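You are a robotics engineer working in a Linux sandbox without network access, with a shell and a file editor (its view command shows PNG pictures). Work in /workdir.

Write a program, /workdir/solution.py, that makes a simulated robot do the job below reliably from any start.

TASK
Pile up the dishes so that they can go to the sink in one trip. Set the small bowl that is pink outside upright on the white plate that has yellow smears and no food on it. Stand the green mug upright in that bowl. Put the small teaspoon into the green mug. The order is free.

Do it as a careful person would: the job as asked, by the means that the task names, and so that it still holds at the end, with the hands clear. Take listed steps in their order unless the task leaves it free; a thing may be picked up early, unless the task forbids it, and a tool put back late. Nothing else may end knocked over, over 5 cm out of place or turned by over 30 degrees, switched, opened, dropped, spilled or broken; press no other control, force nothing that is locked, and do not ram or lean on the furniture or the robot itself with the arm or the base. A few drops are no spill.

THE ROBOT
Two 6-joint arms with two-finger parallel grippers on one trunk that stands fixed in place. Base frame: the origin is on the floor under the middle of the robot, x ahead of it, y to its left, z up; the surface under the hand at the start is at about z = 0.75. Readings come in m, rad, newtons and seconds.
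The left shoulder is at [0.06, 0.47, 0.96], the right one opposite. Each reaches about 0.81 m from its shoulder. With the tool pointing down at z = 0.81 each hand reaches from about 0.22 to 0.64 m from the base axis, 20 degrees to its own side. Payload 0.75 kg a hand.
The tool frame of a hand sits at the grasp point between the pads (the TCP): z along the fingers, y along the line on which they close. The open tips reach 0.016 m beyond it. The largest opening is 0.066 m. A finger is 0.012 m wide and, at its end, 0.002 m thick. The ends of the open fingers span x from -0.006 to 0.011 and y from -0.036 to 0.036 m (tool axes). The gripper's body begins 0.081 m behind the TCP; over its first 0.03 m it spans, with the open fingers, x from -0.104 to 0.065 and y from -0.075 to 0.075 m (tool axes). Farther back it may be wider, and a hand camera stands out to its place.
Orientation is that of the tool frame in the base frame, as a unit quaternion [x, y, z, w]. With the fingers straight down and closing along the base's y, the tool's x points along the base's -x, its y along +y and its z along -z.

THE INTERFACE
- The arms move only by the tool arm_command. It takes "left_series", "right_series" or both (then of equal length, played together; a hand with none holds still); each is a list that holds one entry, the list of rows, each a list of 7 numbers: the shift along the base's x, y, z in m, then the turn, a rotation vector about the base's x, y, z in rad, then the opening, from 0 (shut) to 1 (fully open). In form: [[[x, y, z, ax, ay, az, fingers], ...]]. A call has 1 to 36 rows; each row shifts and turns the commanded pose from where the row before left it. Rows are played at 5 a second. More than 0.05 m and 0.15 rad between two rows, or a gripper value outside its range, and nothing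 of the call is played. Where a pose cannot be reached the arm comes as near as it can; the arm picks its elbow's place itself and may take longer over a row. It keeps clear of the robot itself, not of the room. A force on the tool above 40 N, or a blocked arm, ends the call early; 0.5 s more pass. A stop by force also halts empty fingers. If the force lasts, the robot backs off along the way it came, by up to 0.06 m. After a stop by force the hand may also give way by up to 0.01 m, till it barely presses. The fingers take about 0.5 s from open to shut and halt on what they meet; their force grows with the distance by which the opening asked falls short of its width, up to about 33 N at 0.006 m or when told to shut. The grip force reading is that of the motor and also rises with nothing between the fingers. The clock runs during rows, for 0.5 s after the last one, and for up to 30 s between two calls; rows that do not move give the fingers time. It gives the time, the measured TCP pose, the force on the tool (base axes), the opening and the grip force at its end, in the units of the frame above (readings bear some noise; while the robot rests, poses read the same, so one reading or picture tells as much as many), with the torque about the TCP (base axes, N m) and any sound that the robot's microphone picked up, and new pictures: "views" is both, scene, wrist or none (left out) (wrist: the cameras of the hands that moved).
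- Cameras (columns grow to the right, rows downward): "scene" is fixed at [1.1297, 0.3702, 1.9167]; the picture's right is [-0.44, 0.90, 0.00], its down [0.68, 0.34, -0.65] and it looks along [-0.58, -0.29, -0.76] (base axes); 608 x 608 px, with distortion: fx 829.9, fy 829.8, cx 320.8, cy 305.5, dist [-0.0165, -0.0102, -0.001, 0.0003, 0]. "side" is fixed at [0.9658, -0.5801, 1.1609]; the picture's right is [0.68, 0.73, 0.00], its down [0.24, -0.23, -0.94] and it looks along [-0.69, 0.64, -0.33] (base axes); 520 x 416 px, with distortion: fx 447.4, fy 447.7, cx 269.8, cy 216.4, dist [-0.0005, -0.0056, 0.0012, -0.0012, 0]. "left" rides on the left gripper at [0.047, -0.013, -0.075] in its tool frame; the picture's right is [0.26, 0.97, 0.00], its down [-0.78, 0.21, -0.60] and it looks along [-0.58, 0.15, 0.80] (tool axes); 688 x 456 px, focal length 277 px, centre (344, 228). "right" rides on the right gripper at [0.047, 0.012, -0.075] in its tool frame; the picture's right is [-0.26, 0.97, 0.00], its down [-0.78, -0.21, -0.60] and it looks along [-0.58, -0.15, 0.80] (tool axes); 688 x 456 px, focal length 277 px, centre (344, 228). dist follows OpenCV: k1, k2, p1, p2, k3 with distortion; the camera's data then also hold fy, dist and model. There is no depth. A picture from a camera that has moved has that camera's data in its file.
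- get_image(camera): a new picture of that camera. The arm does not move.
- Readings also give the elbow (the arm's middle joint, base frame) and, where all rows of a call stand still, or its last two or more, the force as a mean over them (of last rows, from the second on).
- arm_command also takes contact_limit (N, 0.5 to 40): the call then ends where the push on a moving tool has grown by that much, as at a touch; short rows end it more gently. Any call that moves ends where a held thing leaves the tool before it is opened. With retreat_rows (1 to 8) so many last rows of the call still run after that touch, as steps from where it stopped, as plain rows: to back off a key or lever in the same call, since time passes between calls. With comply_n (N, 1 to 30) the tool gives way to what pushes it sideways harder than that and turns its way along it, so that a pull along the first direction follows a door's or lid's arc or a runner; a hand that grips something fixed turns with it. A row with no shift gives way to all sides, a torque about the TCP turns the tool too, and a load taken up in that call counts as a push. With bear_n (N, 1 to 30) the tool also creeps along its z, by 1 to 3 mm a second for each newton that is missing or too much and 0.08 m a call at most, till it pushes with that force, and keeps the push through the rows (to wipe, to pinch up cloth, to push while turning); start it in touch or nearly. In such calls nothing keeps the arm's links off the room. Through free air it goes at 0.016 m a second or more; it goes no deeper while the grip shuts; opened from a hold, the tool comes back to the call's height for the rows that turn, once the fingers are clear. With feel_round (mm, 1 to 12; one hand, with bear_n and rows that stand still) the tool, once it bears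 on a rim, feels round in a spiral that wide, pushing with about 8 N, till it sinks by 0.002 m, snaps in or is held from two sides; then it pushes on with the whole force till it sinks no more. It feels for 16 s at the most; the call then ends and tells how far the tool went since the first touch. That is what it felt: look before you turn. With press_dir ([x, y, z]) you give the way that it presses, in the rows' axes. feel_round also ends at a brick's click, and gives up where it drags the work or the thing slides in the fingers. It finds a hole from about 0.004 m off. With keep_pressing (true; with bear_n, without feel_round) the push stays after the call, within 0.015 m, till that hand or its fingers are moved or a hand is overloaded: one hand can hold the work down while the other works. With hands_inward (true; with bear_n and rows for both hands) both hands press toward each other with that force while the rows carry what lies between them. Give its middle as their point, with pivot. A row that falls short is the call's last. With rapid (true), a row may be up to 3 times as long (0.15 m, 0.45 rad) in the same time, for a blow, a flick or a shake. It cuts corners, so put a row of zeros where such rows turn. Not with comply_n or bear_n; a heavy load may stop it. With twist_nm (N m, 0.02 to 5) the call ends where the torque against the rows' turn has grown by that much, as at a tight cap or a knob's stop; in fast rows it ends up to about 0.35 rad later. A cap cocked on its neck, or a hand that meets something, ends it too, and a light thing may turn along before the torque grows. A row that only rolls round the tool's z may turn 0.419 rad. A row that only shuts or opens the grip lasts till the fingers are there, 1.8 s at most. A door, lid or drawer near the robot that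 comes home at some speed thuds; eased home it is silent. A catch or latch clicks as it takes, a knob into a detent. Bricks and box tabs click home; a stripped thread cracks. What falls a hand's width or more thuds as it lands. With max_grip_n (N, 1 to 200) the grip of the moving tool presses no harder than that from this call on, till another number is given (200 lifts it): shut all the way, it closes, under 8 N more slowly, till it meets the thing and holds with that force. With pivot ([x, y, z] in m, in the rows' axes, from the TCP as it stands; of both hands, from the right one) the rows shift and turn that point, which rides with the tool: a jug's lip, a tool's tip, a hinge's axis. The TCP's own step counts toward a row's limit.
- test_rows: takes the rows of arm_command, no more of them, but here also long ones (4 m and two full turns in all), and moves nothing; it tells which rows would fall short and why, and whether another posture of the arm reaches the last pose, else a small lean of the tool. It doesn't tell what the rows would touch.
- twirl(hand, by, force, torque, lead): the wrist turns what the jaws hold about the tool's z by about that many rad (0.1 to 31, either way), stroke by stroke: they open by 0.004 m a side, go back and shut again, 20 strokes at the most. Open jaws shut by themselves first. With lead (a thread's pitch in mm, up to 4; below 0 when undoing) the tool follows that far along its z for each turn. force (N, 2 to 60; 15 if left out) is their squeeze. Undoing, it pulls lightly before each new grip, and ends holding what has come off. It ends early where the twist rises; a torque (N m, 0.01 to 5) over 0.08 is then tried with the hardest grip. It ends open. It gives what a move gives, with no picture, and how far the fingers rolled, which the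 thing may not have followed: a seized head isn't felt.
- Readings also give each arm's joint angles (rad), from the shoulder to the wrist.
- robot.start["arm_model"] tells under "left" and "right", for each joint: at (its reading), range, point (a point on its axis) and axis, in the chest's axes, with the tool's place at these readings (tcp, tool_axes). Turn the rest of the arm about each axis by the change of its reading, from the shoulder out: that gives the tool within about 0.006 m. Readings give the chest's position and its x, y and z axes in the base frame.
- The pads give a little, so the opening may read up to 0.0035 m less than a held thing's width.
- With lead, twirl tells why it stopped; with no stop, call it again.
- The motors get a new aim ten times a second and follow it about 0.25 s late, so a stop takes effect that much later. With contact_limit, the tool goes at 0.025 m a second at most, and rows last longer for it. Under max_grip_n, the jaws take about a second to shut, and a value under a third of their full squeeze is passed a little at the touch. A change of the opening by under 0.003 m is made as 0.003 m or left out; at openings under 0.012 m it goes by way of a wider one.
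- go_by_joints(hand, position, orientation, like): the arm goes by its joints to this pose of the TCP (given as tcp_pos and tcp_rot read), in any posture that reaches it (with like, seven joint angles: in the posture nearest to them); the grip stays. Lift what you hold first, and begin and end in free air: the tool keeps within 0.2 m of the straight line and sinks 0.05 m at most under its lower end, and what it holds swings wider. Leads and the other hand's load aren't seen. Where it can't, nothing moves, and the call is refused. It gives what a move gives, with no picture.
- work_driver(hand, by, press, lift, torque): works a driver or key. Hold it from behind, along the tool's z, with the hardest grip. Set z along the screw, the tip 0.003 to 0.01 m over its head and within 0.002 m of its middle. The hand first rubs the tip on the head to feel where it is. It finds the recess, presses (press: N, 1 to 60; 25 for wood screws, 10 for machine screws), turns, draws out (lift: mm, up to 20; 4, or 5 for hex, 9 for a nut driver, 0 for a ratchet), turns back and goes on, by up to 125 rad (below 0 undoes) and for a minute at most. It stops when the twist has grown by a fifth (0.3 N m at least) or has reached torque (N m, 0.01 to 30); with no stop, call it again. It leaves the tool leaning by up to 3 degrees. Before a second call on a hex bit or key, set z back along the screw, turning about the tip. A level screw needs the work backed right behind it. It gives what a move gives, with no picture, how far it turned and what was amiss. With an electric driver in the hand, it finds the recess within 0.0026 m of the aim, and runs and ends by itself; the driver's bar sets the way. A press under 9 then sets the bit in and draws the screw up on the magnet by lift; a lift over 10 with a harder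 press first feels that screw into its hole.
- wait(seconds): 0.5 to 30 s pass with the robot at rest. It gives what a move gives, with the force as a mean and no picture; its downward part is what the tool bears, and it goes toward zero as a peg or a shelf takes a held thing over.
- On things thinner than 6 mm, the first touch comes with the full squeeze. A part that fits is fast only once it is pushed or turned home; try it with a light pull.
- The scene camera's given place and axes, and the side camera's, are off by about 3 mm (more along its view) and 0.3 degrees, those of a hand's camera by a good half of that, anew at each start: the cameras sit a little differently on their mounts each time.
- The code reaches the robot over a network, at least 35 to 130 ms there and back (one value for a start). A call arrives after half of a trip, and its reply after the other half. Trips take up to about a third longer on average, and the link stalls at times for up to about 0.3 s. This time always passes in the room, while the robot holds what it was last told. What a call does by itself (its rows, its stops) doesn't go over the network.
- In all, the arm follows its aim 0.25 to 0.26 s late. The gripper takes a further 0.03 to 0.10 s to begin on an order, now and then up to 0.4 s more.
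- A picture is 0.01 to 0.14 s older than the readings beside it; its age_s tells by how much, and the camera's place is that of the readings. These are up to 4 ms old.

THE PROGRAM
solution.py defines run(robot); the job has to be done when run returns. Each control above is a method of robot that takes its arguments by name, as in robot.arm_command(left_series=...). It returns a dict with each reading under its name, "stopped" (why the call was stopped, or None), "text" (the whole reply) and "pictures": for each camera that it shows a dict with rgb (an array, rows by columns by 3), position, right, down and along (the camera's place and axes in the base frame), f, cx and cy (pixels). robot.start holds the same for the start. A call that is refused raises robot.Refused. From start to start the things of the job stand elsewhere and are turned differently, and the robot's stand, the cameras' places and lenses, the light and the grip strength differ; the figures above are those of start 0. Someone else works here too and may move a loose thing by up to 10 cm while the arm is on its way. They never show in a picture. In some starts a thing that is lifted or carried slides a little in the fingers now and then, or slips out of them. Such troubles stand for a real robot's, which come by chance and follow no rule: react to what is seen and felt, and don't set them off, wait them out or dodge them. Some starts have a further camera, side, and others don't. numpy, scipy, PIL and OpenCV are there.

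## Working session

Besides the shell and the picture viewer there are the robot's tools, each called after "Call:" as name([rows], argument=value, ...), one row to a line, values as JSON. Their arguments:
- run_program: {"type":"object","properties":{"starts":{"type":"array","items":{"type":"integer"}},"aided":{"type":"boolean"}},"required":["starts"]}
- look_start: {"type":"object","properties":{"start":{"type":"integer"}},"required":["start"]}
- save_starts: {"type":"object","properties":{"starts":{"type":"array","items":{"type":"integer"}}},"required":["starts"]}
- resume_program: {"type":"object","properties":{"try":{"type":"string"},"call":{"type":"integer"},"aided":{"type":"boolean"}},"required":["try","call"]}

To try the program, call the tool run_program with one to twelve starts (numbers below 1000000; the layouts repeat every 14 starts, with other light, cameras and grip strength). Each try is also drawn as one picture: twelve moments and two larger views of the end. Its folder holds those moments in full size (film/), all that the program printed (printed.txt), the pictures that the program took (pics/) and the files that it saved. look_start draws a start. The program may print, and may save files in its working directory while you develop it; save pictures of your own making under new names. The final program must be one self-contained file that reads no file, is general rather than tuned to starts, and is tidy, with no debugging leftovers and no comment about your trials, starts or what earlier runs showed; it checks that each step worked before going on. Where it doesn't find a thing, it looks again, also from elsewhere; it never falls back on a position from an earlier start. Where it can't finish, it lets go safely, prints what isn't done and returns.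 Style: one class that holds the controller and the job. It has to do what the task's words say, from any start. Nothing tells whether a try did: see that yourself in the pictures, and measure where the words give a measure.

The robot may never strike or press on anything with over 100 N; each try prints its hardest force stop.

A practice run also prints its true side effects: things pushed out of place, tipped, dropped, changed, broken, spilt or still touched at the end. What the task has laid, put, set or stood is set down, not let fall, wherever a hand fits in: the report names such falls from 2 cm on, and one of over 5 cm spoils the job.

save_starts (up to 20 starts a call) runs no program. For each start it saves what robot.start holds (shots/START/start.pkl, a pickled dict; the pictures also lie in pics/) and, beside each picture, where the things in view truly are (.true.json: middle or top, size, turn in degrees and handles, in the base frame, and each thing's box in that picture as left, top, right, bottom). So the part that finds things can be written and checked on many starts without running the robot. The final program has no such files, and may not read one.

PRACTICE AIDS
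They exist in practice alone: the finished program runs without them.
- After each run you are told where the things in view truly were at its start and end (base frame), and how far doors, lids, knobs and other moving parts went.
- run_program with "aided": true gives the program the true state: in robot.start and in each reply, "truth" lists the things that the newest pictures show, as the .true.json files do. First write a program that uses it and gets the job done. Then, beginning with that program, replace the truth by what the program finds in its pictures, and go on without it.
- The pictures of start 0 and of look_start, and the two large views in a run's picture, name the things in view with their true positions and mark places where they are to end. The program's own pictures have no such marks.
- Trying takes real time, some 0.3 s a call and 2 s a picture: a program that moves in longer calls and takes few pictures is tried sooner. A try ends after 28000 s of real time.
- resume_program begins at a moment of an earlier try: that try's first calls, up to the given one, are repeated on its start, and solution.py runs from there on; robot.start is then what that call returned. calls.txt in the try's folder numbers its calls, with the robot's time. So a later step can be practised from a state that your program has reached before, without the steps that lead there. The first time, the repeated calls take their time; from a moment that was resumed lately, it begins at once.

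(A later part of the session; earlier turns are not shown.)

```bash
cd /workdir; ls; cat build.sh; cat src/a_head.py; cat src/b_vision.py
```

```text
build.sh
dev_kin.py
dev_lib.py
dev_p1.py
dev_p2.py
dev_p3.py
dev_p4.py
dev_p5.py
dev_p6.py
dev_p7.py
dev_plan.py
dev_q1.py
dev_show.py
dev_t1.py
dev_t2.py
dev_truth.py
dev_view.py
dev_vis.py
edit.py
pics
runs
shots
show.sh
solution.py
src
start0
viz
#!/bin/sh
cd /workdir
if [ "$1" = final ]; then cat src/[a-d]_*.py > solution.py; else cat src/[a-d]_*.py src/z_dev.py > solution.py; fi
python -c "import ast;ast.parse(open('solution.py').read())" && wc -l solution.py
"""Pile up the dishes: the pink bowl on the smeared plate, the green mug in the
bowl, the teaspoon in the mug.

Poses are 4x4 matrices in the base frame. A thing's frame has its origin under
its middle, z up, and x toward the mug's handle or the spoon's head.
"""
from contextlib import suppress
from types import SimpleNamespace

import cv2
import numpy as np
from scipy.linalg import block_diag
from scipy.ndimage import map_coordinates
from scipy.spatial.transform import Rotation

TABLE = 0.75
HANDS = ('left', 'right')
UP = np.array([0.0, 0.0, 1.0])
WORK_AREA = ((0.14, 0.86), (-0.66, 0.56))
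SPOON_AREA = ((0.22, 0.8), (-0.55, 0.5))
LEVEL = (0.01, 0.01, 1e-5, 1e-5, 1e-5, 1e-5)

# The round things. Going outward over the rim, at radius `ring` and height
# `rim`, the picture turns to `colour`. `wall` lists heights and radii of the
# coloured outside.
ROUND = {
    'plate': SimpleNamespace(colour='dark', ring=0.0905, rim=0.0245, radius=0.0925, height=0.028, floor=0.005, wall=None),
    'bowl': SimpleNamespace(colour='pink', ring=0.0655, rim=0.0605, radius=0.0675, height=0.062, floor=0.018, wall=np.array(
        [[0.008, 0.031], [0.014, 0.040], [0.022, 0.048], [0.030, 0.055], [0.040, 0.061], [0.050, 0.065], [0.061, 0.067]])),
    'mug': SimpleNamespace(colour='green', ring=0.0363, rim=0.0935, radius=0.039, height=0.095, floor=0.010, wall=np.array(
        [[0.003, 0.038], [0.030, 0.038], [0.050, 0.038], [0.065, 0.038], [0.080, 0.038], [0.093, 0.038]])),
    'cup': SimpleNamespace(colour='dark', ring=0.038, rim=0.091, radius=0.042, height=0.095, wall=None),
}
# The teaspoon as it lies: place along it, half width and height.
SPOON = np.array([[-0.070, 0.0035, 0.006], [-0.062, 0.0045, 0.005], [-0.045, 0.0040, 0.004],
                  [-0.010, 0.0028, 0.009], [0.018, 0.0020, 0.013], [0.026, 0.0040, 0.012],
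                  [0.032, 0.0110, 0.010], [0.045, 0.0145, 0.009], [0.060, 0.0110, 0.009],
                  [0.070, 0.0030, 0.010]])
# The middle of the mug's handle, as distance from the axis and height.
HANDLE = np.array([[0.046, 0.082], [0.056, 0.080], [0.065, 0.073], [0.071, 0.062],
                   [0.071, 0.050], [0.065, 0.039], [0.056, 0.032], [0.046, 0.029]])


# ------------------------------------------------------------------ geometry

def pose(position=(0.0, 0.0, 0.0), rotation=None):
    """Poses from positions and rotation matrices; both may be stacks."""
    position = np.asarray(position, float)
    rotation = np.eye(3) if rotation is None else np.asarray(rotation, float)
    out = np.zeros(np.broadcast_shapes(position.shape[:-1], rotation.shape[:-2]) + (4, 4))
    out[..., :3, :3], out[..., :3, 3], out[..., 3, 3] = rotation, position, 1.0
    return out


def turn(vector):
    """Rotation matrices from rotation vectors."""
    vector = np.asarray(vector, float)
    return Rotation.from_rotvec(vector.reshape(-1, 3)).as_matrix().reshape(vector.shape + (3,))


def about(axis, angle):
    """Rotation matrices about 'x', 'y' or 'z'."""
    return turn(np.asarray(angle, float)[..., None] * np.eye(3)['xyz'.index(axis)])


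def turn_between(first, second):
    """The rotation vector, in base axes, that leads from one pose to another."""
    return Rotation.from_matrix(second[..., :3, :3] @ np.swapaxes(first[..., :3, :3], -1, -2)).as_rotvec()


def nudged(frame, change):
    """A pose shifted by change[:3] and turned about its origin by change[3:]."""
    change = np.asarray(change, float)
    return pose(frame[..., :3, 3] + change[..., :3], turn(change[..., 3:]) @ frame[..., :3, :3])


def shifted(frame, shift):
    return pose(frame[..., :3, 3] + shift, frame[..., :3, :3])


def placed(frame, points):
    """Points of a frame (or of a stack of frames) in base coordinates."""
    return points @ np.swapaxes(frame[..., :3, :3], -1, -2) + frame[..., None, :3, 3]


def unit(vector):
    return vector / (np.linalg.norm(vector, axis=-1, keepdims=True) + 1e-12)


def heading(angle):
    angle = np.asarray(angle, float)
    return np.stack([np.cos(angle), np.sin(angle), np.zeros_like(angle)], -1)


def grid(*axes):
    """All combinations of the given values, one per row."""
    return np.stack(np.meshgrid(*axes, indexing='ij'), -1).reshape(-1, len(axes))


def circle(count):
    return np.arange(count) * 2 * np.pi / count


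def tilt_of(frame):
    return np.degrees(np.arccos(np.clip(frame[2, 2], -1, 1)))


def yaw_of(frame):
    return np.arctan2(frame[1, 0], frame[0, 0])


def apart(first, second):
    """Level distance between the origins of two poses."""
    return np.linalg.norm(first[..., :2, 3] - second[..., :2, 3], axis=-1)


# -------------------------------------------------------------------- vision

def project(view, points, camera=None):
    """Pixel columns and rows of base points; far outside for points behind."""
    camera = view.camera if camera is None else camera
    local = (points - camera[..., None, :3, 3]) @ camera[..., :3, :3]
    depth = np.maximum(local[..., 2], 1e-4)
    x, y = local[..., 0] / depth, local[..., 1] / depth
    if view.dist is not None:
        k1, k2, p1, p2, k3 = view.dist
        r2 = np.minimum(x * x + y * y, 2.0)
        k = 1 + r2 * (k1 + r2 * (k2 + r2 * k3))
        x, y = (x * k + 2 * p1 * x * y + p2 * (r2 + 2 * x * x),
                y * k + p1 * (r2 + 2 * y * y) + 2 * p2 * x * y)
    return np.stack([view.fx * x + view.cx - 0.5, view.fy * y + view.cy - 0.5], -1)


def pixel_index(view, pixels):
    """Nearest rows and columns; what lies outside falls on the hidden border."""
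    rows, columns = view.clear.shape
    return (np.clip(pixels[..., 1] + 0.5, 0, rows - 1).astype(np.intp),
            np.clip(pixels[..., 0] + 0.5, 0, columns - 1).astype(np.intp))


def disc(radius):
    return cv2.getStructuringElement(cv2.MORPH_ELLIPSE, (2 * radius + 1,) * 2)


def make_view(picture, cast=None):
    """A picture with its camera, as colour maps relative to the table's own colour."""
    axes = np.array([picture['right'], picture['down'], picture['along']], float).T
    view = SimpleNamespace(
        camera=pose(picture['position'], Rotation.from_matrix(axes).as_matrix()),
        fx=picture['f'], fy=picture.get('fy', picture['f']), cx=picture['cx'], cy=picture['cy'],
        dist=picture.get('dist'), votes={})
    rgb = cv2.GaussianBlur(np.asarray(picture['rgb'], np.float32), (0, 0), 0.6)
    view.clear = np.zeros(rgb.shape[:2], bool)
    view.clear[2:-2, 2:-2] = True

    index = pixel_index(view, project(view, grid(np.arange(0.24, 0.8, 0.01), np.arange(-0.4, 0.4, 0.01), [TABLE])))
    table = rgb[index][view.clear[index]]
    if len(table) < 200:
        table = rgb.reshape(-1, 3)[::29]
    bright = table.mean(1)
    table = table[bright >= 0.55 * np.percentile(bright, 90)]
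    view.cast = np.median(table / (table.mean(1, keepdims=True) + 1e-3), 0) if cast is None else cast
    red, green, blue = cv2.split(rgb / (view.cast * max(np.median(table.mean(1)), 20.0)).astype(np.float32))

    total = red + green + blue + 0.25
    view.light = (red + green + blue) / 3
    view.maps = {'dark': -0.4 * np.log(total / 3),
                 'pink': np.clip(np.minimum(red + blue - 2 * green, 2 * (red - green)) / total, 0, 1),
                 'green': np.clip((green - np.maximum(red, blue)) / total, 0, 1),
                 'yellow': (np.minimum(red, green) - blue) / total,
                 'brown': np.minimum(red - green, green - blue) / total,
                 'teal': (np.minimum(green, blue) - red) / total}
    view.painted = {'pink': view.maps['pink'] > 0.08, 'green': view.maps['green'] > 0.06}
    black = (view.light < 0.3) & ~view.painted['pink'] & ~view.painted['green']
    black = cv2.morphologyEx(black.astype(np.uint8), cv2.MORPH_OPEN, disc(3))
    _, labels, sizes, _ = cv2.connectedComponentsWithStats(black)
    robot = sizes[:, cv2.CC_STAT_AREA] > 4000
    robot[labels[~view.clear]], robot[0] = True, False
    view.clear &= cv2.dilate(robot[labels].astype(np.uint8), disc(3)) == 0
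    view.open_to = {'pink': view.clear & ~view.painted['green'], 'green': view.clear & ~view.painted['pink']}
    view.open_to['dark'] = view.open_to['pink'] & view.open_to['green']
    return view


def behind(view, things, margin=2):
    """The view without the pixels that these round things cover."""
    free = np.ones_like(view.clear)
    for name, frame in things.items():
        free &= ~silhouette(view, name, frame, margin)
    return SimpleNamespace(**{**vars(view), 'open_to': {colour: mask & free for colour, mask in view.open_to.items()}})


def edge_votes(view, colour, slack):
    """Per direction (16) and pixel: does the colour rise that way within `slack` pixels?"""
    if (colour, slack) not in view.votes:
        across = cv2.Sobel(view.maps[colour], cv2.CV_32F, 1, 0) / 4
        down = cv2.Sobel(view.maps[colour], cv2.CV_32F, 0, 1) / 4
        size = np.hypot(across, down) + 1e-6
        low, high = (0.03, 0.09) if colour == 'dark' else (0.012, 0.035)
        strength = np.clip((size - low) / (high - low), 0, 1) * view.clear
        layers = []
        for angle in circle(16):
            agreement = (across * np.float32(np.cos(angle)) + down * np.float32(np.sin(angle))) / size
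            layer = strength * np.clip((agreement - 0.85) / 0.1, 0, 1)
            layers.append(cv2.dilate((255 * layer).astype(np.uint8), disc(slack)))
        view.votes[colour, slack] = np.stack(layers)
    return view.votes[colour, slack]


def rim_points(name, count):
    return ROUND[name].ring * heading(circle(count)) + ROUND[name].rim * UP


def outward(pixels):
    """Normals of a projected rim that is seen from its open side."""
    along = np.roll(pixels, -1, -2) - np.roll(pixels, 1, -2)
    return unit(np.stack([-along[..., 1], along[..., 0]], -1))


def wall_points(name, count):
    """Points on the coloured outside, and their normals."""
    height, radius = ROUND[name].wall.T
    around = heading(circle(count))[:, None]
    normals = unit(around - np.gradient(radius, height)[:, None] * UP)
    return (radius[:, None] * around + height[:, None] * UP).reshape(-1, 3), normals.reshape(-1, 3)


def rim_votes(view, name, frames, slack, camera, count):
    """For points round a rim: whether its edge shows there, whether they are in sight, and their pixels."""
    shape = ROUND[name]
    pixels = project(view, placed(frames, rim_points(name, count)), camera)
    normals, index = outward(pixels), pixel_index(view, pixels)
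    direction = np.round(np.arctan2(normals[..., 1], normals[..., 0]) * 8 / np.pi).astype(np.intp) % 16
    layers = edge_votes(view, shape.colour, slack)
    votes = layers[(direction, *index)]
    if name == 'cup':
        votes = np.maximum(votes, layers[((direction + 8) % 16, *index)])
    return votes / 255, view.open_to[shape.colour][index], pixels


def evidence(view, name, frames, slack, camera=None, count=32):
    """How well a view bears out a round thing at these poses: about 0.5 and more
    where it is, 0 where it is out of sight, below 0 where it is not."""
    shape = ROUND[name]
    camera = view.camera if camera is None else camera
    open_to = view.open_to[shape.colour]
    eye = np.einsum('...ji,...j->...i', frames[..., :3, :3], camera[..., :3, 3] - frames[..., :3, 3])
    sees_inside = eye[..., 2] > shape.rim
    votes, in_sight, _ = rim_votes(view, name, frames, slack, camera, count)
    score = sees_inside * (in_sight * (votes - 0.3)).mean(-1)
    if shape.wall is None:
        return score

    painted = view.painted[shape.colour]
    index = pixel_index(view, project(view, placed(frames, rim_points(name, 12) * (0.8, 0.8, 1)), camera))
    score = score - sees_inside * painted[index].mean(-1)
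    points, normals = wall_points(name, count // 2)
    facing = np.maximum((unit(eye[..., None, :] - points) * normals).sum(-1) - 0.2, 0)
    index = pixel_index(view, project(view, placed(frames, points), camera))
    agreed = (facing * open_to[index] * (2 * painted[index] - 1)).sum(-1)
    return score + 0.6 * agreed / (facing.sum(-1) + 0.01 * len(points))


def outline(view, name, frame, camera, count=96):
    """Points of a thing that show as edges, and the way in which its colour rises there."""
    shape = ROUND[name]
    points = rim_points(name, count)
    normals = outward(project(view, placed(frame, points), camera))
    if (camera[:3, 3] - frame[:3, 3]) @ frame[:3, 2] < shape.rim:
        points, normals = points[:0], normals[:0]
    if shape.wall is None:
        return points, normals
    wall = wall_points(name, 60)[0]
    pixels = np.clip(project(view, placed(frame, wall), camera), -1e4, 1e4).astype(np.float32)
    hull = cv2.convexHull(pixels, returnPoints=False)[:, 0]
    points, normals = [points], [normals]
    for first, second in zip(hull, np.roll(hull, -1)):
        along = pixels[second] - pixels[first]
        if min(wall[first, 2], wall[second, 2]) < shape.wall[-1, 0]:
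            pieces = int(np.linalg.norm(wall[second] - wall[first]) / 0.004) + 1
            points.append(wall[first] + (np.arange(pieces)[:, None] + 0.5) / pieces * (wall[second] - wall[first]))
            normals.append(np.tile(unit(np.array([-along[1], along[0]])), (pieces, 1)))
    return np.concatenate(points), np.concatenate(normals)


def edge_offsets(view, colour, pixels, normals, reach):
    """How far along the normals the real edges lie, in pixels, with weights."""
    steps = np.arange(-reach - 1, reach + 1.01, 0.25)
    line = np.clip(pixels[:, None] + steps[:, None] * normals[:, None], -9, 9999)
    profile = map_coordinates(view.maps[colour], [line[..., 1], line[..., 0]], order=1)
    rise, steps = profile[:, 8:] - profile[:, :-8], steps[4:-4]
    best = (np.minimum(rise, 0.1) * np.exp(-0.5 * (steps / reach) ** 2) + rise).argmax(1)
    each = np.arange(len(pixels))
    usable = view.open_to[colour][pixel_index(view, line[each, best + 4])] & (best > 0) & (best < len(steps) - 1)
    return steps[best], usable * np.clip((rise[each, best] - 0.015) / 0.05, 0, 1)


def fit_outlines(sightings, start, information, reaches=(7, 5, 4, 3, 2, 2)):
    """Robust least squares on the things' edges; gives the unknowns and their covariance.

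    sightings(x) lists (view, name, thing's pose, camera's pose) for the unknowns
    x, which have a prior of zero with the given information matrix.
    """
    x = np.array(start, float)
    for reach in reaches:
        seen = sightings(x)
        outlines = [outline(*sighting) for sighting in seen]

        def drawn(changed):
            return [project(view, placed(frame, points), camera)
                    for (view, _, frame, camera), (points, _) in zip(changed, outlines)]

        pixels = drawn(seen)
        found = [edge_offsets(view, ROUND[name].colour, at, normals, reach)
                 for (view, name, _, _), at, (_, normals) in zip(seen, pixels, outlines)]
        offsets, weights = (np.concatenate(part) for part in zip(*found))
        pixels, normals = np.concatenate(pixels), np.concatenate([normals for _, normals in outlines])
        slopes = np.array([((np.concatenate(drawn(sightings(x + change))) - pixels) * normals).sum(1) / 1e-5
                           for change in 1e-5 * np.eye(len(x))]).T * (weights > 0)[:, None]
        step = np.zeros(len(x))
        for spread in np.array([1.0, 0.8, 0.6, 0.6, 0.6]) * reach:
            trust = 0.15 * weights / (1 + ((offsets - slopes @ step) / spread) ** 2) ** 2
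            total = slopes.T @ (slopes * trust[:, None]) + information
            step = np.linalg.solve(total, slopes.T @ (trust * offsets) - information @ x)
        x += step
    return x, np.linalg.inv(total)


def peaks(frames, scores, least, distance, most=6):
    """The best scoring poses that lie at least `distance` apart."""
    found, scores = [], scores.copy()
    while len(found) < most and scores.max() >= least:
        best = scores.argmax()
        found.append((frames[best], scores[best]))
        scores[apart(frames, frames[best]) < distance] = -np.inf
    return found


def best_poses(view, name, frames, step):
    """Those of the poses, about `step` apart, that a view bears out best."""
    distance = np.linalg.norm(view.camera[:3, 3] - frames[:, :3, 3].mean(0) - ROUND[name].rim * UP)
    slack = int(np.clip(np.round(0.75 * step * view.fx / distance), 2, 7))
    scores = [evidence(view, name, part, slack) for part in np.array_split(frames, len(frames) // 4000 + 1)]
    return peaks(frames, np.concatenate(scores), 0.15, ROUND[name].radius)


def refined(view, name, frame, freedom):
    """A pose fitted to one view, within the given spreads, and its evidence."""
    change, _ = fit_outlines(lambda x: [(view, name, nudged(frame, x), view.camera)], np.zeros(6),
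                             np.diag(1 / np.square(freedom)), (5, 3, 2))
    frame = nudged(frame, change)
    return frame, evidence(view, name, frame, 2, count=80)


def plate_marks(view, frame):
    """How yellow a plate's smears are, and what share of its well is covered by food."""
    spots = grid(*[np.arange(-0.085, 0.086, 0.003)] * 2)
    radius = np.linalg.norm(spots, axis=1)
    index = pixel_index(view, project(view, placed(frame, np.c_[spots, np.interp(radius, (0.05, 0.07), (0.008, 0.025))])))
    shown = view.open_to['dark'][index] & (view.maps['teal'][index] < 0.04)
    yellow = view.maps['yellow'][index][shown & (radius < 0.085)]
    brown = view.maps['brown'][index][shown & (radius < 0.055)]
    if len(yellow) < 1200 or len(brown) < 400:
        return 0.0, 0.0
    return np.percentile(yellow, 90) - np.percentile(yellow, 30), np.mean(brown > 0.05)


def silhouette(view, name, frame, margin=0):
    """The pixels that a round thing covers, without any handle."""
    shape = ROUND[name]
    points = rim_points(name, 40) * (shape.radius / shape.ring, shape.radius / shape.ring, 1)
    points = np.r_[points, points * (1, 1, 0.5) if shape.wall is None else wall_points(name, 40)[0]]
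    pixels = project(view, placed(frame, points))
    mask = np.zeros(view.clear.shape, np.uint8)
    if np.abs(pixels).max() < 2e4:
        cv2.fillConvexPoly(mask, cv2.convexHull(np.round(pixels).astype(np.int32)), 1)
    return cv2.dilate(mask, disc(margin)) > 0


def handle_evidence(view, frame):
    """For each of 72 turns of the mug about its axis, how well a view shows the handle there."""
    points = placed(frame @ pose(rotation=about('z', circle(72))), np.insert(HANDLE, 1, 0.0, axis=1))
    index = pixel_index(view, project(view, points))
    telling = view.open_to['green'] & ~silhouette(view, 'mug', frame, 2)
    return (telling[index] * (2 * view.painted['green'][index] - 1)).mean(-1)


def spoon_points(along, across, margin=0.0):
    """Points of the spoon: `across` runs from -1 to 1 over its width plus a margin."""
    along, across = grid(along, across).T
    half = np.interp(along, SPOON[:, 0], SPOON[:, 1]) + margin
    return np.c_[along, across * half, np.interp(along, SPOON[:, 0], SPOON[:, 2])]


def spoon_evidence(view, frames, grain, slack=0, head_only=False):
    """How well a view shows glinting metal against a plain ground at these poses (up to 1).

    `grain` is the number of pixels over which a sharp edge changes.
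    """
    shade = view.maps['dark']
    if ('metal', grain, slack) not in view.votes:
        view.votes['metal', grain, slack] = (cv2.dilate(shade, disc(slack)),
                                             cv2.morphologyEx(shade, cv2.MORPH_GRADIENT, disc(grain)))
    darkest, glint = view.votes['metal', grain, slack]

    def at(points):
        return pixel_index(view, project(view, placed(frames, points)))

    ring = SPOON[7] * (1, 0, 1) + 0.031 * heading(circle(12))
    ground = at(ring if head_only else np.r_[spoon_points(np.arange(-0.07, 0.071, 0.014), (-1, 1), 0.010),
                                             spoon_points((-0.080, 0.079), (-1, 0, 1))])
    level = np.median(shade[ground], -1)[..., None]

    def odd(values):
        return np.clip((np.abs(values - level) - 0.05) / 0.11, 0, 1)

    def metal(index):
        shown = view.open_to['dark'][index]
        return (odd(darkest[index]) * shown).mean(-1) * np.clip(glint[index] * shown / 0.12, 0, 1).mean(-1)

    clutter = np.where(view.open_to['dark'][ground], odd(shade[ground]), 0.6).mean(-1)
    head = metal(at(spoon_points(np.arange(0.032, 0.068, 0.008), (-0.75, 0, 0.75))))
    if head_only:
        return head - 1.3 * clutter
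    return np.sqrt(head * metal(at(spoon_points(np.arange(-0.067, 0.026, 0.005), (-0.5, 0.5))))) - 1.3 * clutter


def find_spoon(view, area):
    """The most spoon-like pose on the table within an area, and its evidence."""
    head = pose((-SPOON[7, 0], 0.0, 0.0))
    spots = pose(grid(np.arange(*area[0], 0.006), np.arange(*area[1], 0.006), [TABLE]))
    distance = np.linalg.norm(view.camera[:3, 3] - spots[:, :3, 3].mean(0))
    grain = int(np.clip(np.round(0.0025 * view.fx / distance), 2, 6))
    best = (None, 0.0)
    for spot, _ in peaks(spots, spoon_evidence(view, spots @ head, grain, 1, head_only=True), 0.1, 0.02, most=10):
        moves = grid(*[(-0.005, 0.0, 0.005)] * 2, [0.0], [0.0], [0.0], circle(90))
        frames = nudged(spot, moves) @ head
        frame = frames[spoon_evidence(view, frames, grain, grain).argmax()]
        for step in (0.002, 0.001):
            moves = grid(*[np.arange(-2, 3) * step] * 2, [0.0], [0.0], [0.0], np.arange(-2, 3) * step * 15)
            scores = spoon_evidence(view, nudged(frame, moves), grain)
            frame = nudged(frame, moves[np.argsort(scores)[-6:]].mean(0))
        if scores.max() > best[1]:
            best = (frame, scores.max())
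    return best


def searched(score, start, covariance):
    """The best scoring values within a prior, found by ever narrower sampling."""
    draws = np.random.default_rng(0).standard_normal((2000, len(start)))
    draws[0] = 0.0
    best = np.zeros(len(start))
    root = np.linalg.cholesky(covariance)
    for scale, slack, count in ((1.3, 7, 2000), (0.5, 4, 800), (0.2, 2, 500)):
        tries = best + scale * draws[:count]
        best = tries[(score(start + tries @ root.T, slack) - 0.005 * np.square(tries).sum(1)).argmax()]
    return start + root @ best


def shows(view, name, frame, slack=3):
    """Whether a view bears out a round thing at this pose, as far as it is in sight."""
    votes, in_sight, pixels = rim_votes(view, name, frame, slack, view.camera, 120)
    lengths = in_sight * np.linalg.norm(np.roll(pixels, 1, 0) - pixels, axis=1).clip(0, 30)
    return (lengths @ votes > max(120, 0.5 * lengths.sum())
            or evidence(view, name, frame, slack, count=80) > max(0.08, 0.35 * in_sight.mean()))


def on_level(area, step, height=TABLE):
    return pose(grid(np.arange(*area[0], step), np.arange(*area[1], step), [height]))


def around(frame, reach):
    return [(middle - reach, middle + reach) for middle in frame[:2, 3]]


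def find_round(view, name, area, height=TABLE):
    """Poses of round things of a kind that stand in an area, with their evidence, best first."""
    found = [refined(view, name, frame, LEVEL) for frame, _ in best_poses(view, name, on_level(area, 0.005, height), 0.005)]
    return sorted(found, key=lambda item: -item[1])


def find_jugs(view):
    """Places on the table above which a tall teal body shows."""
    spots = on_level(WORK_AREA, 0.015)
    body = np.concatenate([0.04 * heading(circle(6)) + height * UP for height in (0.0, 0.04, 0.08, 0.12)])
    index = pixel_index(view, project(view, placed(spots, body)))
    teal = (view.maps['teal'][index] > 0.05) & ~view.painted['green'][index]
    scores = np.where(view.clear[index], 2.0 * teal - 1, 0).mean(-1)
    return [frame for frame, _ in peaks(spots, scores, 0.3, 0.15, most=2)]
```

```bash
cd /workdir; cat src/c_arms.py; cat src/z_dev.py
```

```text
# ---------------------------------------------------------------------- arms

SHOULDER = {'left': np.array([0.06, 0.47, 0.96]), 'right': np.array([0.06, -0.47, 0.96])}
UPPER_ARM, FOREARM, HAND, FULL_GAP = np.array([0.0595, 0.0, 0.3]), 0.3, 0.2, 0.066
PARKED = np.array([0.0, -0.55, 1.95, 0.0, 1.74, 0.0])


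def forward(hand, joints):
    """Tool poses from the angles of waist, shoulder, elbow, forearm, wrist and hand."""
    waist, shoulder, elbow, roll, wrist, spin = np.moveaxis(joints, -1, 0)
    forearm = about('z', waist) @ about('y', shoulder + elbow)
    tool = forearm @ about('z', roll) @ about('y', wrist) @ about('z', spin)
    return pose(SHOULDER[hand] + about('z', waist) @ about('y', shoulder) @ UPPER_ARM
                + FOREARM * forearm[..., 2] + HAND * tool[..., 2], tool)


def inverse(hand, tools):
    """Joint angles for tool poses, with the elbow up and the wrist bent down."""
    x, y, z = np.moveaxis(tools[..., :3, 3] - HAND * tools[..., :3, 2] - SHOULDER[hand], -1, 0)
    upper = np.linalg.norm(UPPER_ARM)
    span = np.clip(np.sqrt(x * x + y * y + z * z), 0.05, upper + FOREARM - 0.001)
    waist, slope = np.arctan2(y, x), np.arctan2(np.hypot(x, y), z)
    shoulder = (slope - np.arccos((upper ** 2 + span ** 2 - FOREARM ** 2) / (2 * upper * span))
                - np.arctan2(UPPER_ARM[0], UPPER_ARM[2]))
    forearm = slope + np.arccos((FOREARM ** 2 + span ** 2 - upper ** 2) / (2 * FOREARM * span))
    rest = np.swapaxes(about('z', waist) @ about('y', forearm), -1, -2) @ tools[..., :3, :3]
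    return np.stack([waist, shoulder, forearm - shoulder, np.arctan2(rest[..., 1, 2], rest[..., 0, 2]),
                     np.arccos(np.clip(rest[..., 2, 2], -1, 1)), np.arctan2(rest[..., 2, 1], -rest[..., 2, 0])], -1)


def wrist_reach(joints):
    """Level distance of the wrist from the shoulder."""
    shoulder, elbow = joints[..., 1], joints[..., 2]
    return UPPER_ARM[0] * np.cos(shoulder) + UPPER_ARM[2] * np.sin(shoulder) + FOREARM * np.sin(shoulder + elbow)


def strain(joints):
    """How near postures come to the arm's limits: 0 is easy, 1 is the most to be planned for."""
    waist, shoulder, elbow, roll, wrist, spin = np.moveaxis(joints, -1, 0)
    measures = ((np.abs(waist), 1.3, 1.7), (shoulder, 1.05, 1.18), (elbow, 0.95, 0.55), (np.abs(roll), 2.0, 2.7),
                (wrist, 0.6, 0.28), (wrist, 1.85, 2.05), (np.abs(spin), 2.3, 2.8), (wrist_reach(joints), 0.24, 0.17))
    return np.max([(value - easy) / (most - easy) for value, easy, most in measures], 0).clip(0)


def lead(joints, sliding):
    """How far the motors' aim lies beyond the joints, against sag and against
    friction in the way (-1 to 1) in which each joint last slid."""
    reach = wrist_reach(joints)
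    beyond = np.array([0.004, 0.002, 0.005, 0.003, 0.003, 0.003]) * sliding
    beyond[..., 1] += reach * (0.028 * sliding[..., 1] - 0.05)
    return beyond


def paced(hand, path, speed):
    """A joint path cut into steps of up to `speed` metres that begin and end gently."""
    steps = np.maximum(np.linalg.norm(np.diff(forward(hand, path)[:, :3, 3], axis=0), axis=1),
                       0.25 * np.abs(np.diff(path, axis=0)).max(1))
    way = np.r_[0.0, np.cumsum(steps)]
    time = np.linspace(0, 1, int(1.5 * way[-1] / speed) + 3)
    return np.stack([np.interp(way[-1] * time ** 2 * (3 - 2 * time), way, joint) for joint in path.T], -1)


def straight(start, goal, count=12):
    """Poses on the straight way from one pose to another."""
    change = np.r_[goal[:3, 3] - start[:3, 3], turn_between(start, goal)]
    return nudged(start, np.linspace(0, 1, count)[:, None] * change)


# ------------------------------------------------------------ room and grasps

# The hand as points of the tool frame: its body with camera and wrist, and its fingers.
BODY = np.r_[grid(np.linspace(-0.104, 0.065, 5), np.linspace(-0.075, 0.075, 5), [-0.081]),
             grid((-0.104, 0.075), (-0.075, 0.075), [-0.115]), grid([0.06], (-0.03, 0.03), [-0.062]),
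             grid((-0.05, 0.05), (-0.05, 0.05), [-0.2])]
FINGERS = np.r_[grid((-0.007, 0.007), (-0.025, 0.025), [0.016]), grid((-0.013, 0.013), (-0.036, 0.036), [-0.02]),
                grid((-0.02, 0.02), (-0.05, 0.05), [-0.055])]
# Obstacles are upright cylinders: x, y, radius and height of the top.
TABLE_TOP = np.array([[0.0, 0.0, 9.0, TABLE]])
MAST = np.array([[0.0, 0.0, 0.07, 2.0]])
SUPPORT = {'bowl': 'plate', 'mug': 'bowl', 'spoon': 'mug'}
HOLDING_GAP = 0.001
OPEN_GAP = {'bowl': 0.05, 'mug': 0.042, 'spoon': 0.04}
SPOON_HOLD = -0.028


def cylinders(name, frame):
    """A thing as obstacles."""
    if name == 'spoon':
        parts = np.array([[along, 0.0, 0.014, 0.012] for along in (-0.06, -0.03, 0.0, 0.03, 0.058)])
    else:
        parts = np.array([[0.0, 0.0, ROUND[name].height, ROUND[name].radius]] + [[0.06, 0.0, 0.088, 0.018]] * (name == 'mug'))
    tops = placed(frame, parts[:, :3])
    return np.c_[tops[:, :2], parts[:, 3], tops[:, 2]]


def underside(name):
    """Points of a thing that meet an obstacle first."""
    if name == 'spoon':
        return spoon_points(SPOON[:, 0], (-1, 1))
    wall = wall_points(name, 14)[0].reshape(14, -1, 3)[:, ::3].reshape(-1, 3)
    return np.r_[wall, np.insert(HANDLE[3:], 1, 0.0, axis=1)] if name == 'mug' else wall


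def gaps(points, obstacles):
    """How far points lie beside and above each obstacle."""
    beside = np.hypot(points[..., None, 0] - obstacles[:, 0], points[..., None, 1] - obstacles[:, 1]) - obstacles[:, 2]
    return beside, points[..., None, 2] - obstacles[:, 3]


def clearance(points, obstacles):
    return np.maximum(*gaps(points, obstacles)).min((-2, -1))


def rise_over(points, obstacles, margin):
    """How far each set of points has to rise to clear the obstacles by a margin."""
    beside, above = gaps(points, obstacles)
    return np.where(beside < margin, margin - above, 0.0).max((-2, -1)).clip(0)


def ramped(rises, positions, slope=1.5):
    """Rises along a way, begun and ended early enough to be taken at a slope."""
    way = np.r_[0.0, np.cumsum(np.linalg.norm(np.diff(positions, axis=0), axis=1))]
    return (rises - slope * np.abs(way[:, None] - way)).max(1)


def grasps(name):
    """Ways to pinch a thing, as tool poses in its frame, and what each costs."""
    down = pose(rotation=about('y', np.pi))
    if name == 'spoon':
        along, roll, pitch, flip = grid((SPOON_HOLD, 0.005), np.radians([-24, -12, 0, 12, 24]),
                                        np.radians(np.arange(-45, 46, 9)), (0.0, np.pi)).T
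        tools = (pose(along[:, None] * (1, 0, 0) + 0.002 * UP, about('x', roll) @ about('y', pitch) @ about('z', flip))
                 @ down @ pose((0.0, 0.0, -0.016)))
        return tools, (pitch / 0.8) ** 2 + (roll / 0.25) ** 2
    lean, depth = (np.radians(18), 0.011) if name == 'bowl' else (0.0, 0.015)
    turns = circle(24) if name == 'bowl' else circle(24)[4:-3]
    side, pitch, flip = grid(turns, np.radians(np.arange(-50, 51, 10)), (0.0, np.pi)).T
    rim = pose((ROUND[name].radius - 0.002, 0.0, ROUND[name].height), about('y', lean) @ about('z', np.pi / 2))
    tools = (pose(rotation=about('z', side)) @ rim
             @ pose(-depth * np.sqrt(np.cos(pitch))[:, None] * UP, about('y', pitch) @ about('z', flip)) @ down)
    return tools, (pitch / 0.7) ** 2 + (pitch / 0.7) ** 4


def raised(tools, distance):
    """Tool poses moved upward within the plane between the pads."""
    closing = tools[..., :3, 1]
    return shifted(tools, distance * unit(UP - closing * closing[..., 2:]))


def standing_off(tools):
    """Where the hand stands to look at what it is about to take or has let go."""
    return shifted(raised(tools, 0.03), -0.04 * tools[..., :3, 2])


def resting_poses(name, support):
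    """The poses in which a thing may be left on or in its support."""
    turns = pose(support[:3, 3] + ROUND[SUPPORT[name]].floor * support[:3, 2], about('z', circle(24)))
    if name != 'spoon':
        # The mug's handle reaches over the bowl's rim, so the mug stands a little off the middle.
        return turns @ pose((-0.008 * (name == 'mug'), 0.0, 0.0))
    leans = np.radians([-18, 18])
    head_down = pose(np.c_[0.01 * np.sign(leans), 0 * leans, 0 * leans], about('y', np.pi / 2 - leans))
    return (turns[:, None] @ head_down @ pose(-SPOON[-1] * (1, 0, 1))).reshape(-1, 4, 4)


# ---- dev tail
import copy as _copy, pickle as _pickle, traceback as _tb, time as _time
np.set_printoptions(precision=3, suppress=True, linewidth=200)
_NM = {'curry plate': 'plate', 'small bowl': 'bowl', 'mug': 'mug', 'teaspoon': 'spoon'}


class _Spy:
    def __init__(s, robot):
        s.r = robot; s.start = robot.start; s.Refused = robot.Refused; s.n = 0; s.log = []; s.truth = {}; s.last = robot.start
        s.keep('start', {}, robot.start)

    def keep(s, name, kw, rep):
        small = {k: v for k, v in rep.items() if k != 'pictures'}
        small['pictures'] = {c: {k: v for k, v in p.items() if k != 'rgb'} for c, p in (rep.get('pictures') or {}).items()}
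        s.log.append((s.n, name, kw, small)); s.last = rep if "clock" in rep else s.last
        T = rep.get('truth')
        if isinstance(T, dict): T = T.get('things')
        for t in T or []:
            if t['name'] in _NM and not (t['name'] == 'mug' and abs(t['yaw'] - 110) < 0.2 and t['centre'][0] > 0.6): s.truth[_NM[t['name']]] = t
        if rep.get('stopped'): print(s.n, 'STOPPED', rep['stopped'])

    def __getattr__(s, name):
        def call(**kw):
            s.n += 1
            rep = getattr(s.r, name)(**kw); s.keep(name, kw, rep); return rep
        return call


class _Dev(DishPiler):
    snaps = []

    def state(self):
        return _copy.deepcopy({k: v for k, v in vars(self).items() if k != 'robot'})

    def show(self, tag):
        out = []
        for n, f in self.things.items():
            t = self.robot.truth.get(n)
            held = self.held and self.held.name == n
            if held or tag == 'SURVEY' or n == getattr(self, 'now', None):
                s = '%s%s (%.3f %.3f %.3f t%.0f)' % (n[0], '*' if held else '', *f[:3, 3], tilt_of(f))
                if t:
                    c = placed(f, np.array([{'plate': (0, 0, .014), 'bowl': (0, 0, .031), 'mug': (.019, 0, .0475), 'spoon': (0, 0, .007)}[n]]))[0]
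                    s += '[%.0f %.0f %.0f T%d]' % (*(1000 * (c - t['centre'])), t['tilt'])
                out.append(s)
        print(self.robot.n, '%.0fs' % self.robot.last['clock'], tag, ' '.join(out))

    def look(self, hand):
        before, n = self.state(), self.robot.n
        seen = super().look(hand)
        if self.held: self.things[self.held.name] = self.tool(hand) @ self.held.pose
        self.snaps.append(('look', hand, n, before, self.state(), dict(self.robot.truth)))
        self.show('look %s S:%s W:%s e%s r%s g%.4f' % (hand[0], ''.join(sorted(x[0] for x in seen.in_scene)), ''.join(sorted(x[0] for x in seen.in_wrist)),
                  np.round(self.error[hand][:3] * 1000).astype(int).tolist(), np.round(np.degrees(self.error[hand][3:]), 1).tolist(), self.gap[hand]))
        return seen

    def survey(self):
        for hand in HANDS:
            self.park(hand)
        before, n = self.state(), self.robot.n
        out = super().survey()
        self.snaps.append(('survey', None, n, before, self.state(), dict(self.robot.truth)))
        self.show('SURVEY')
        return out

    def plan(self, name):
        p = super().plan(name); self.now = name
        print('PLAN', name, p.hand, '%.2f' % p.cost, 'direct' if p.direct else 'relay', 'tilt %.0f %.0f' % (180 - tilt_of(self.things[name] @ p.hold), 180 - tilt_of(p.goal @ p.hold)))
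        return p

    def land(self, hand, expected, beyond):
        n = self.robot.n
        out = super().land(hand, expected, beyond)
        print(self.robot.n, 'land', np.round([1000 * (e[3][hand + '_tcp_pos'][2] + self.error[hand][2] - expected) for e in self.robot.log if e[0] >= n], 1))
        return out

    def settle(self, hand, goal, tolerance=0.003):
        n = self.robot.n; e0 = np.linalg.norm(goal[:3, 3] - self.tool(hand)[:3, 3])
        super().settle(hand, goal, tolerance)
        self.snaps.append(('settle', e0, self.robot.n - n, np.linalg.norm(goal[:3, 3] - self.tool(hand)[:3, 3]), tolerance))


def run(robot):
    spy = _Spy(robot); t0 = _time.time()
    try:
        _Dev(spy).run()
    except Exception:
        print(_tb.format_exc()[-900:])
    print(' ' * 1500, 'TRUTH', {k: (v['centre'], v['tilt']) for k, v in spy.truth.items()})
    print('END calls', spy.n, 'clock', spy.last['clock'], 'cpu %.0f' % _time.process_time())
    _pickle.dump((spy.log, _Dev.snaps), open('log.pkl', 'wb'))
```

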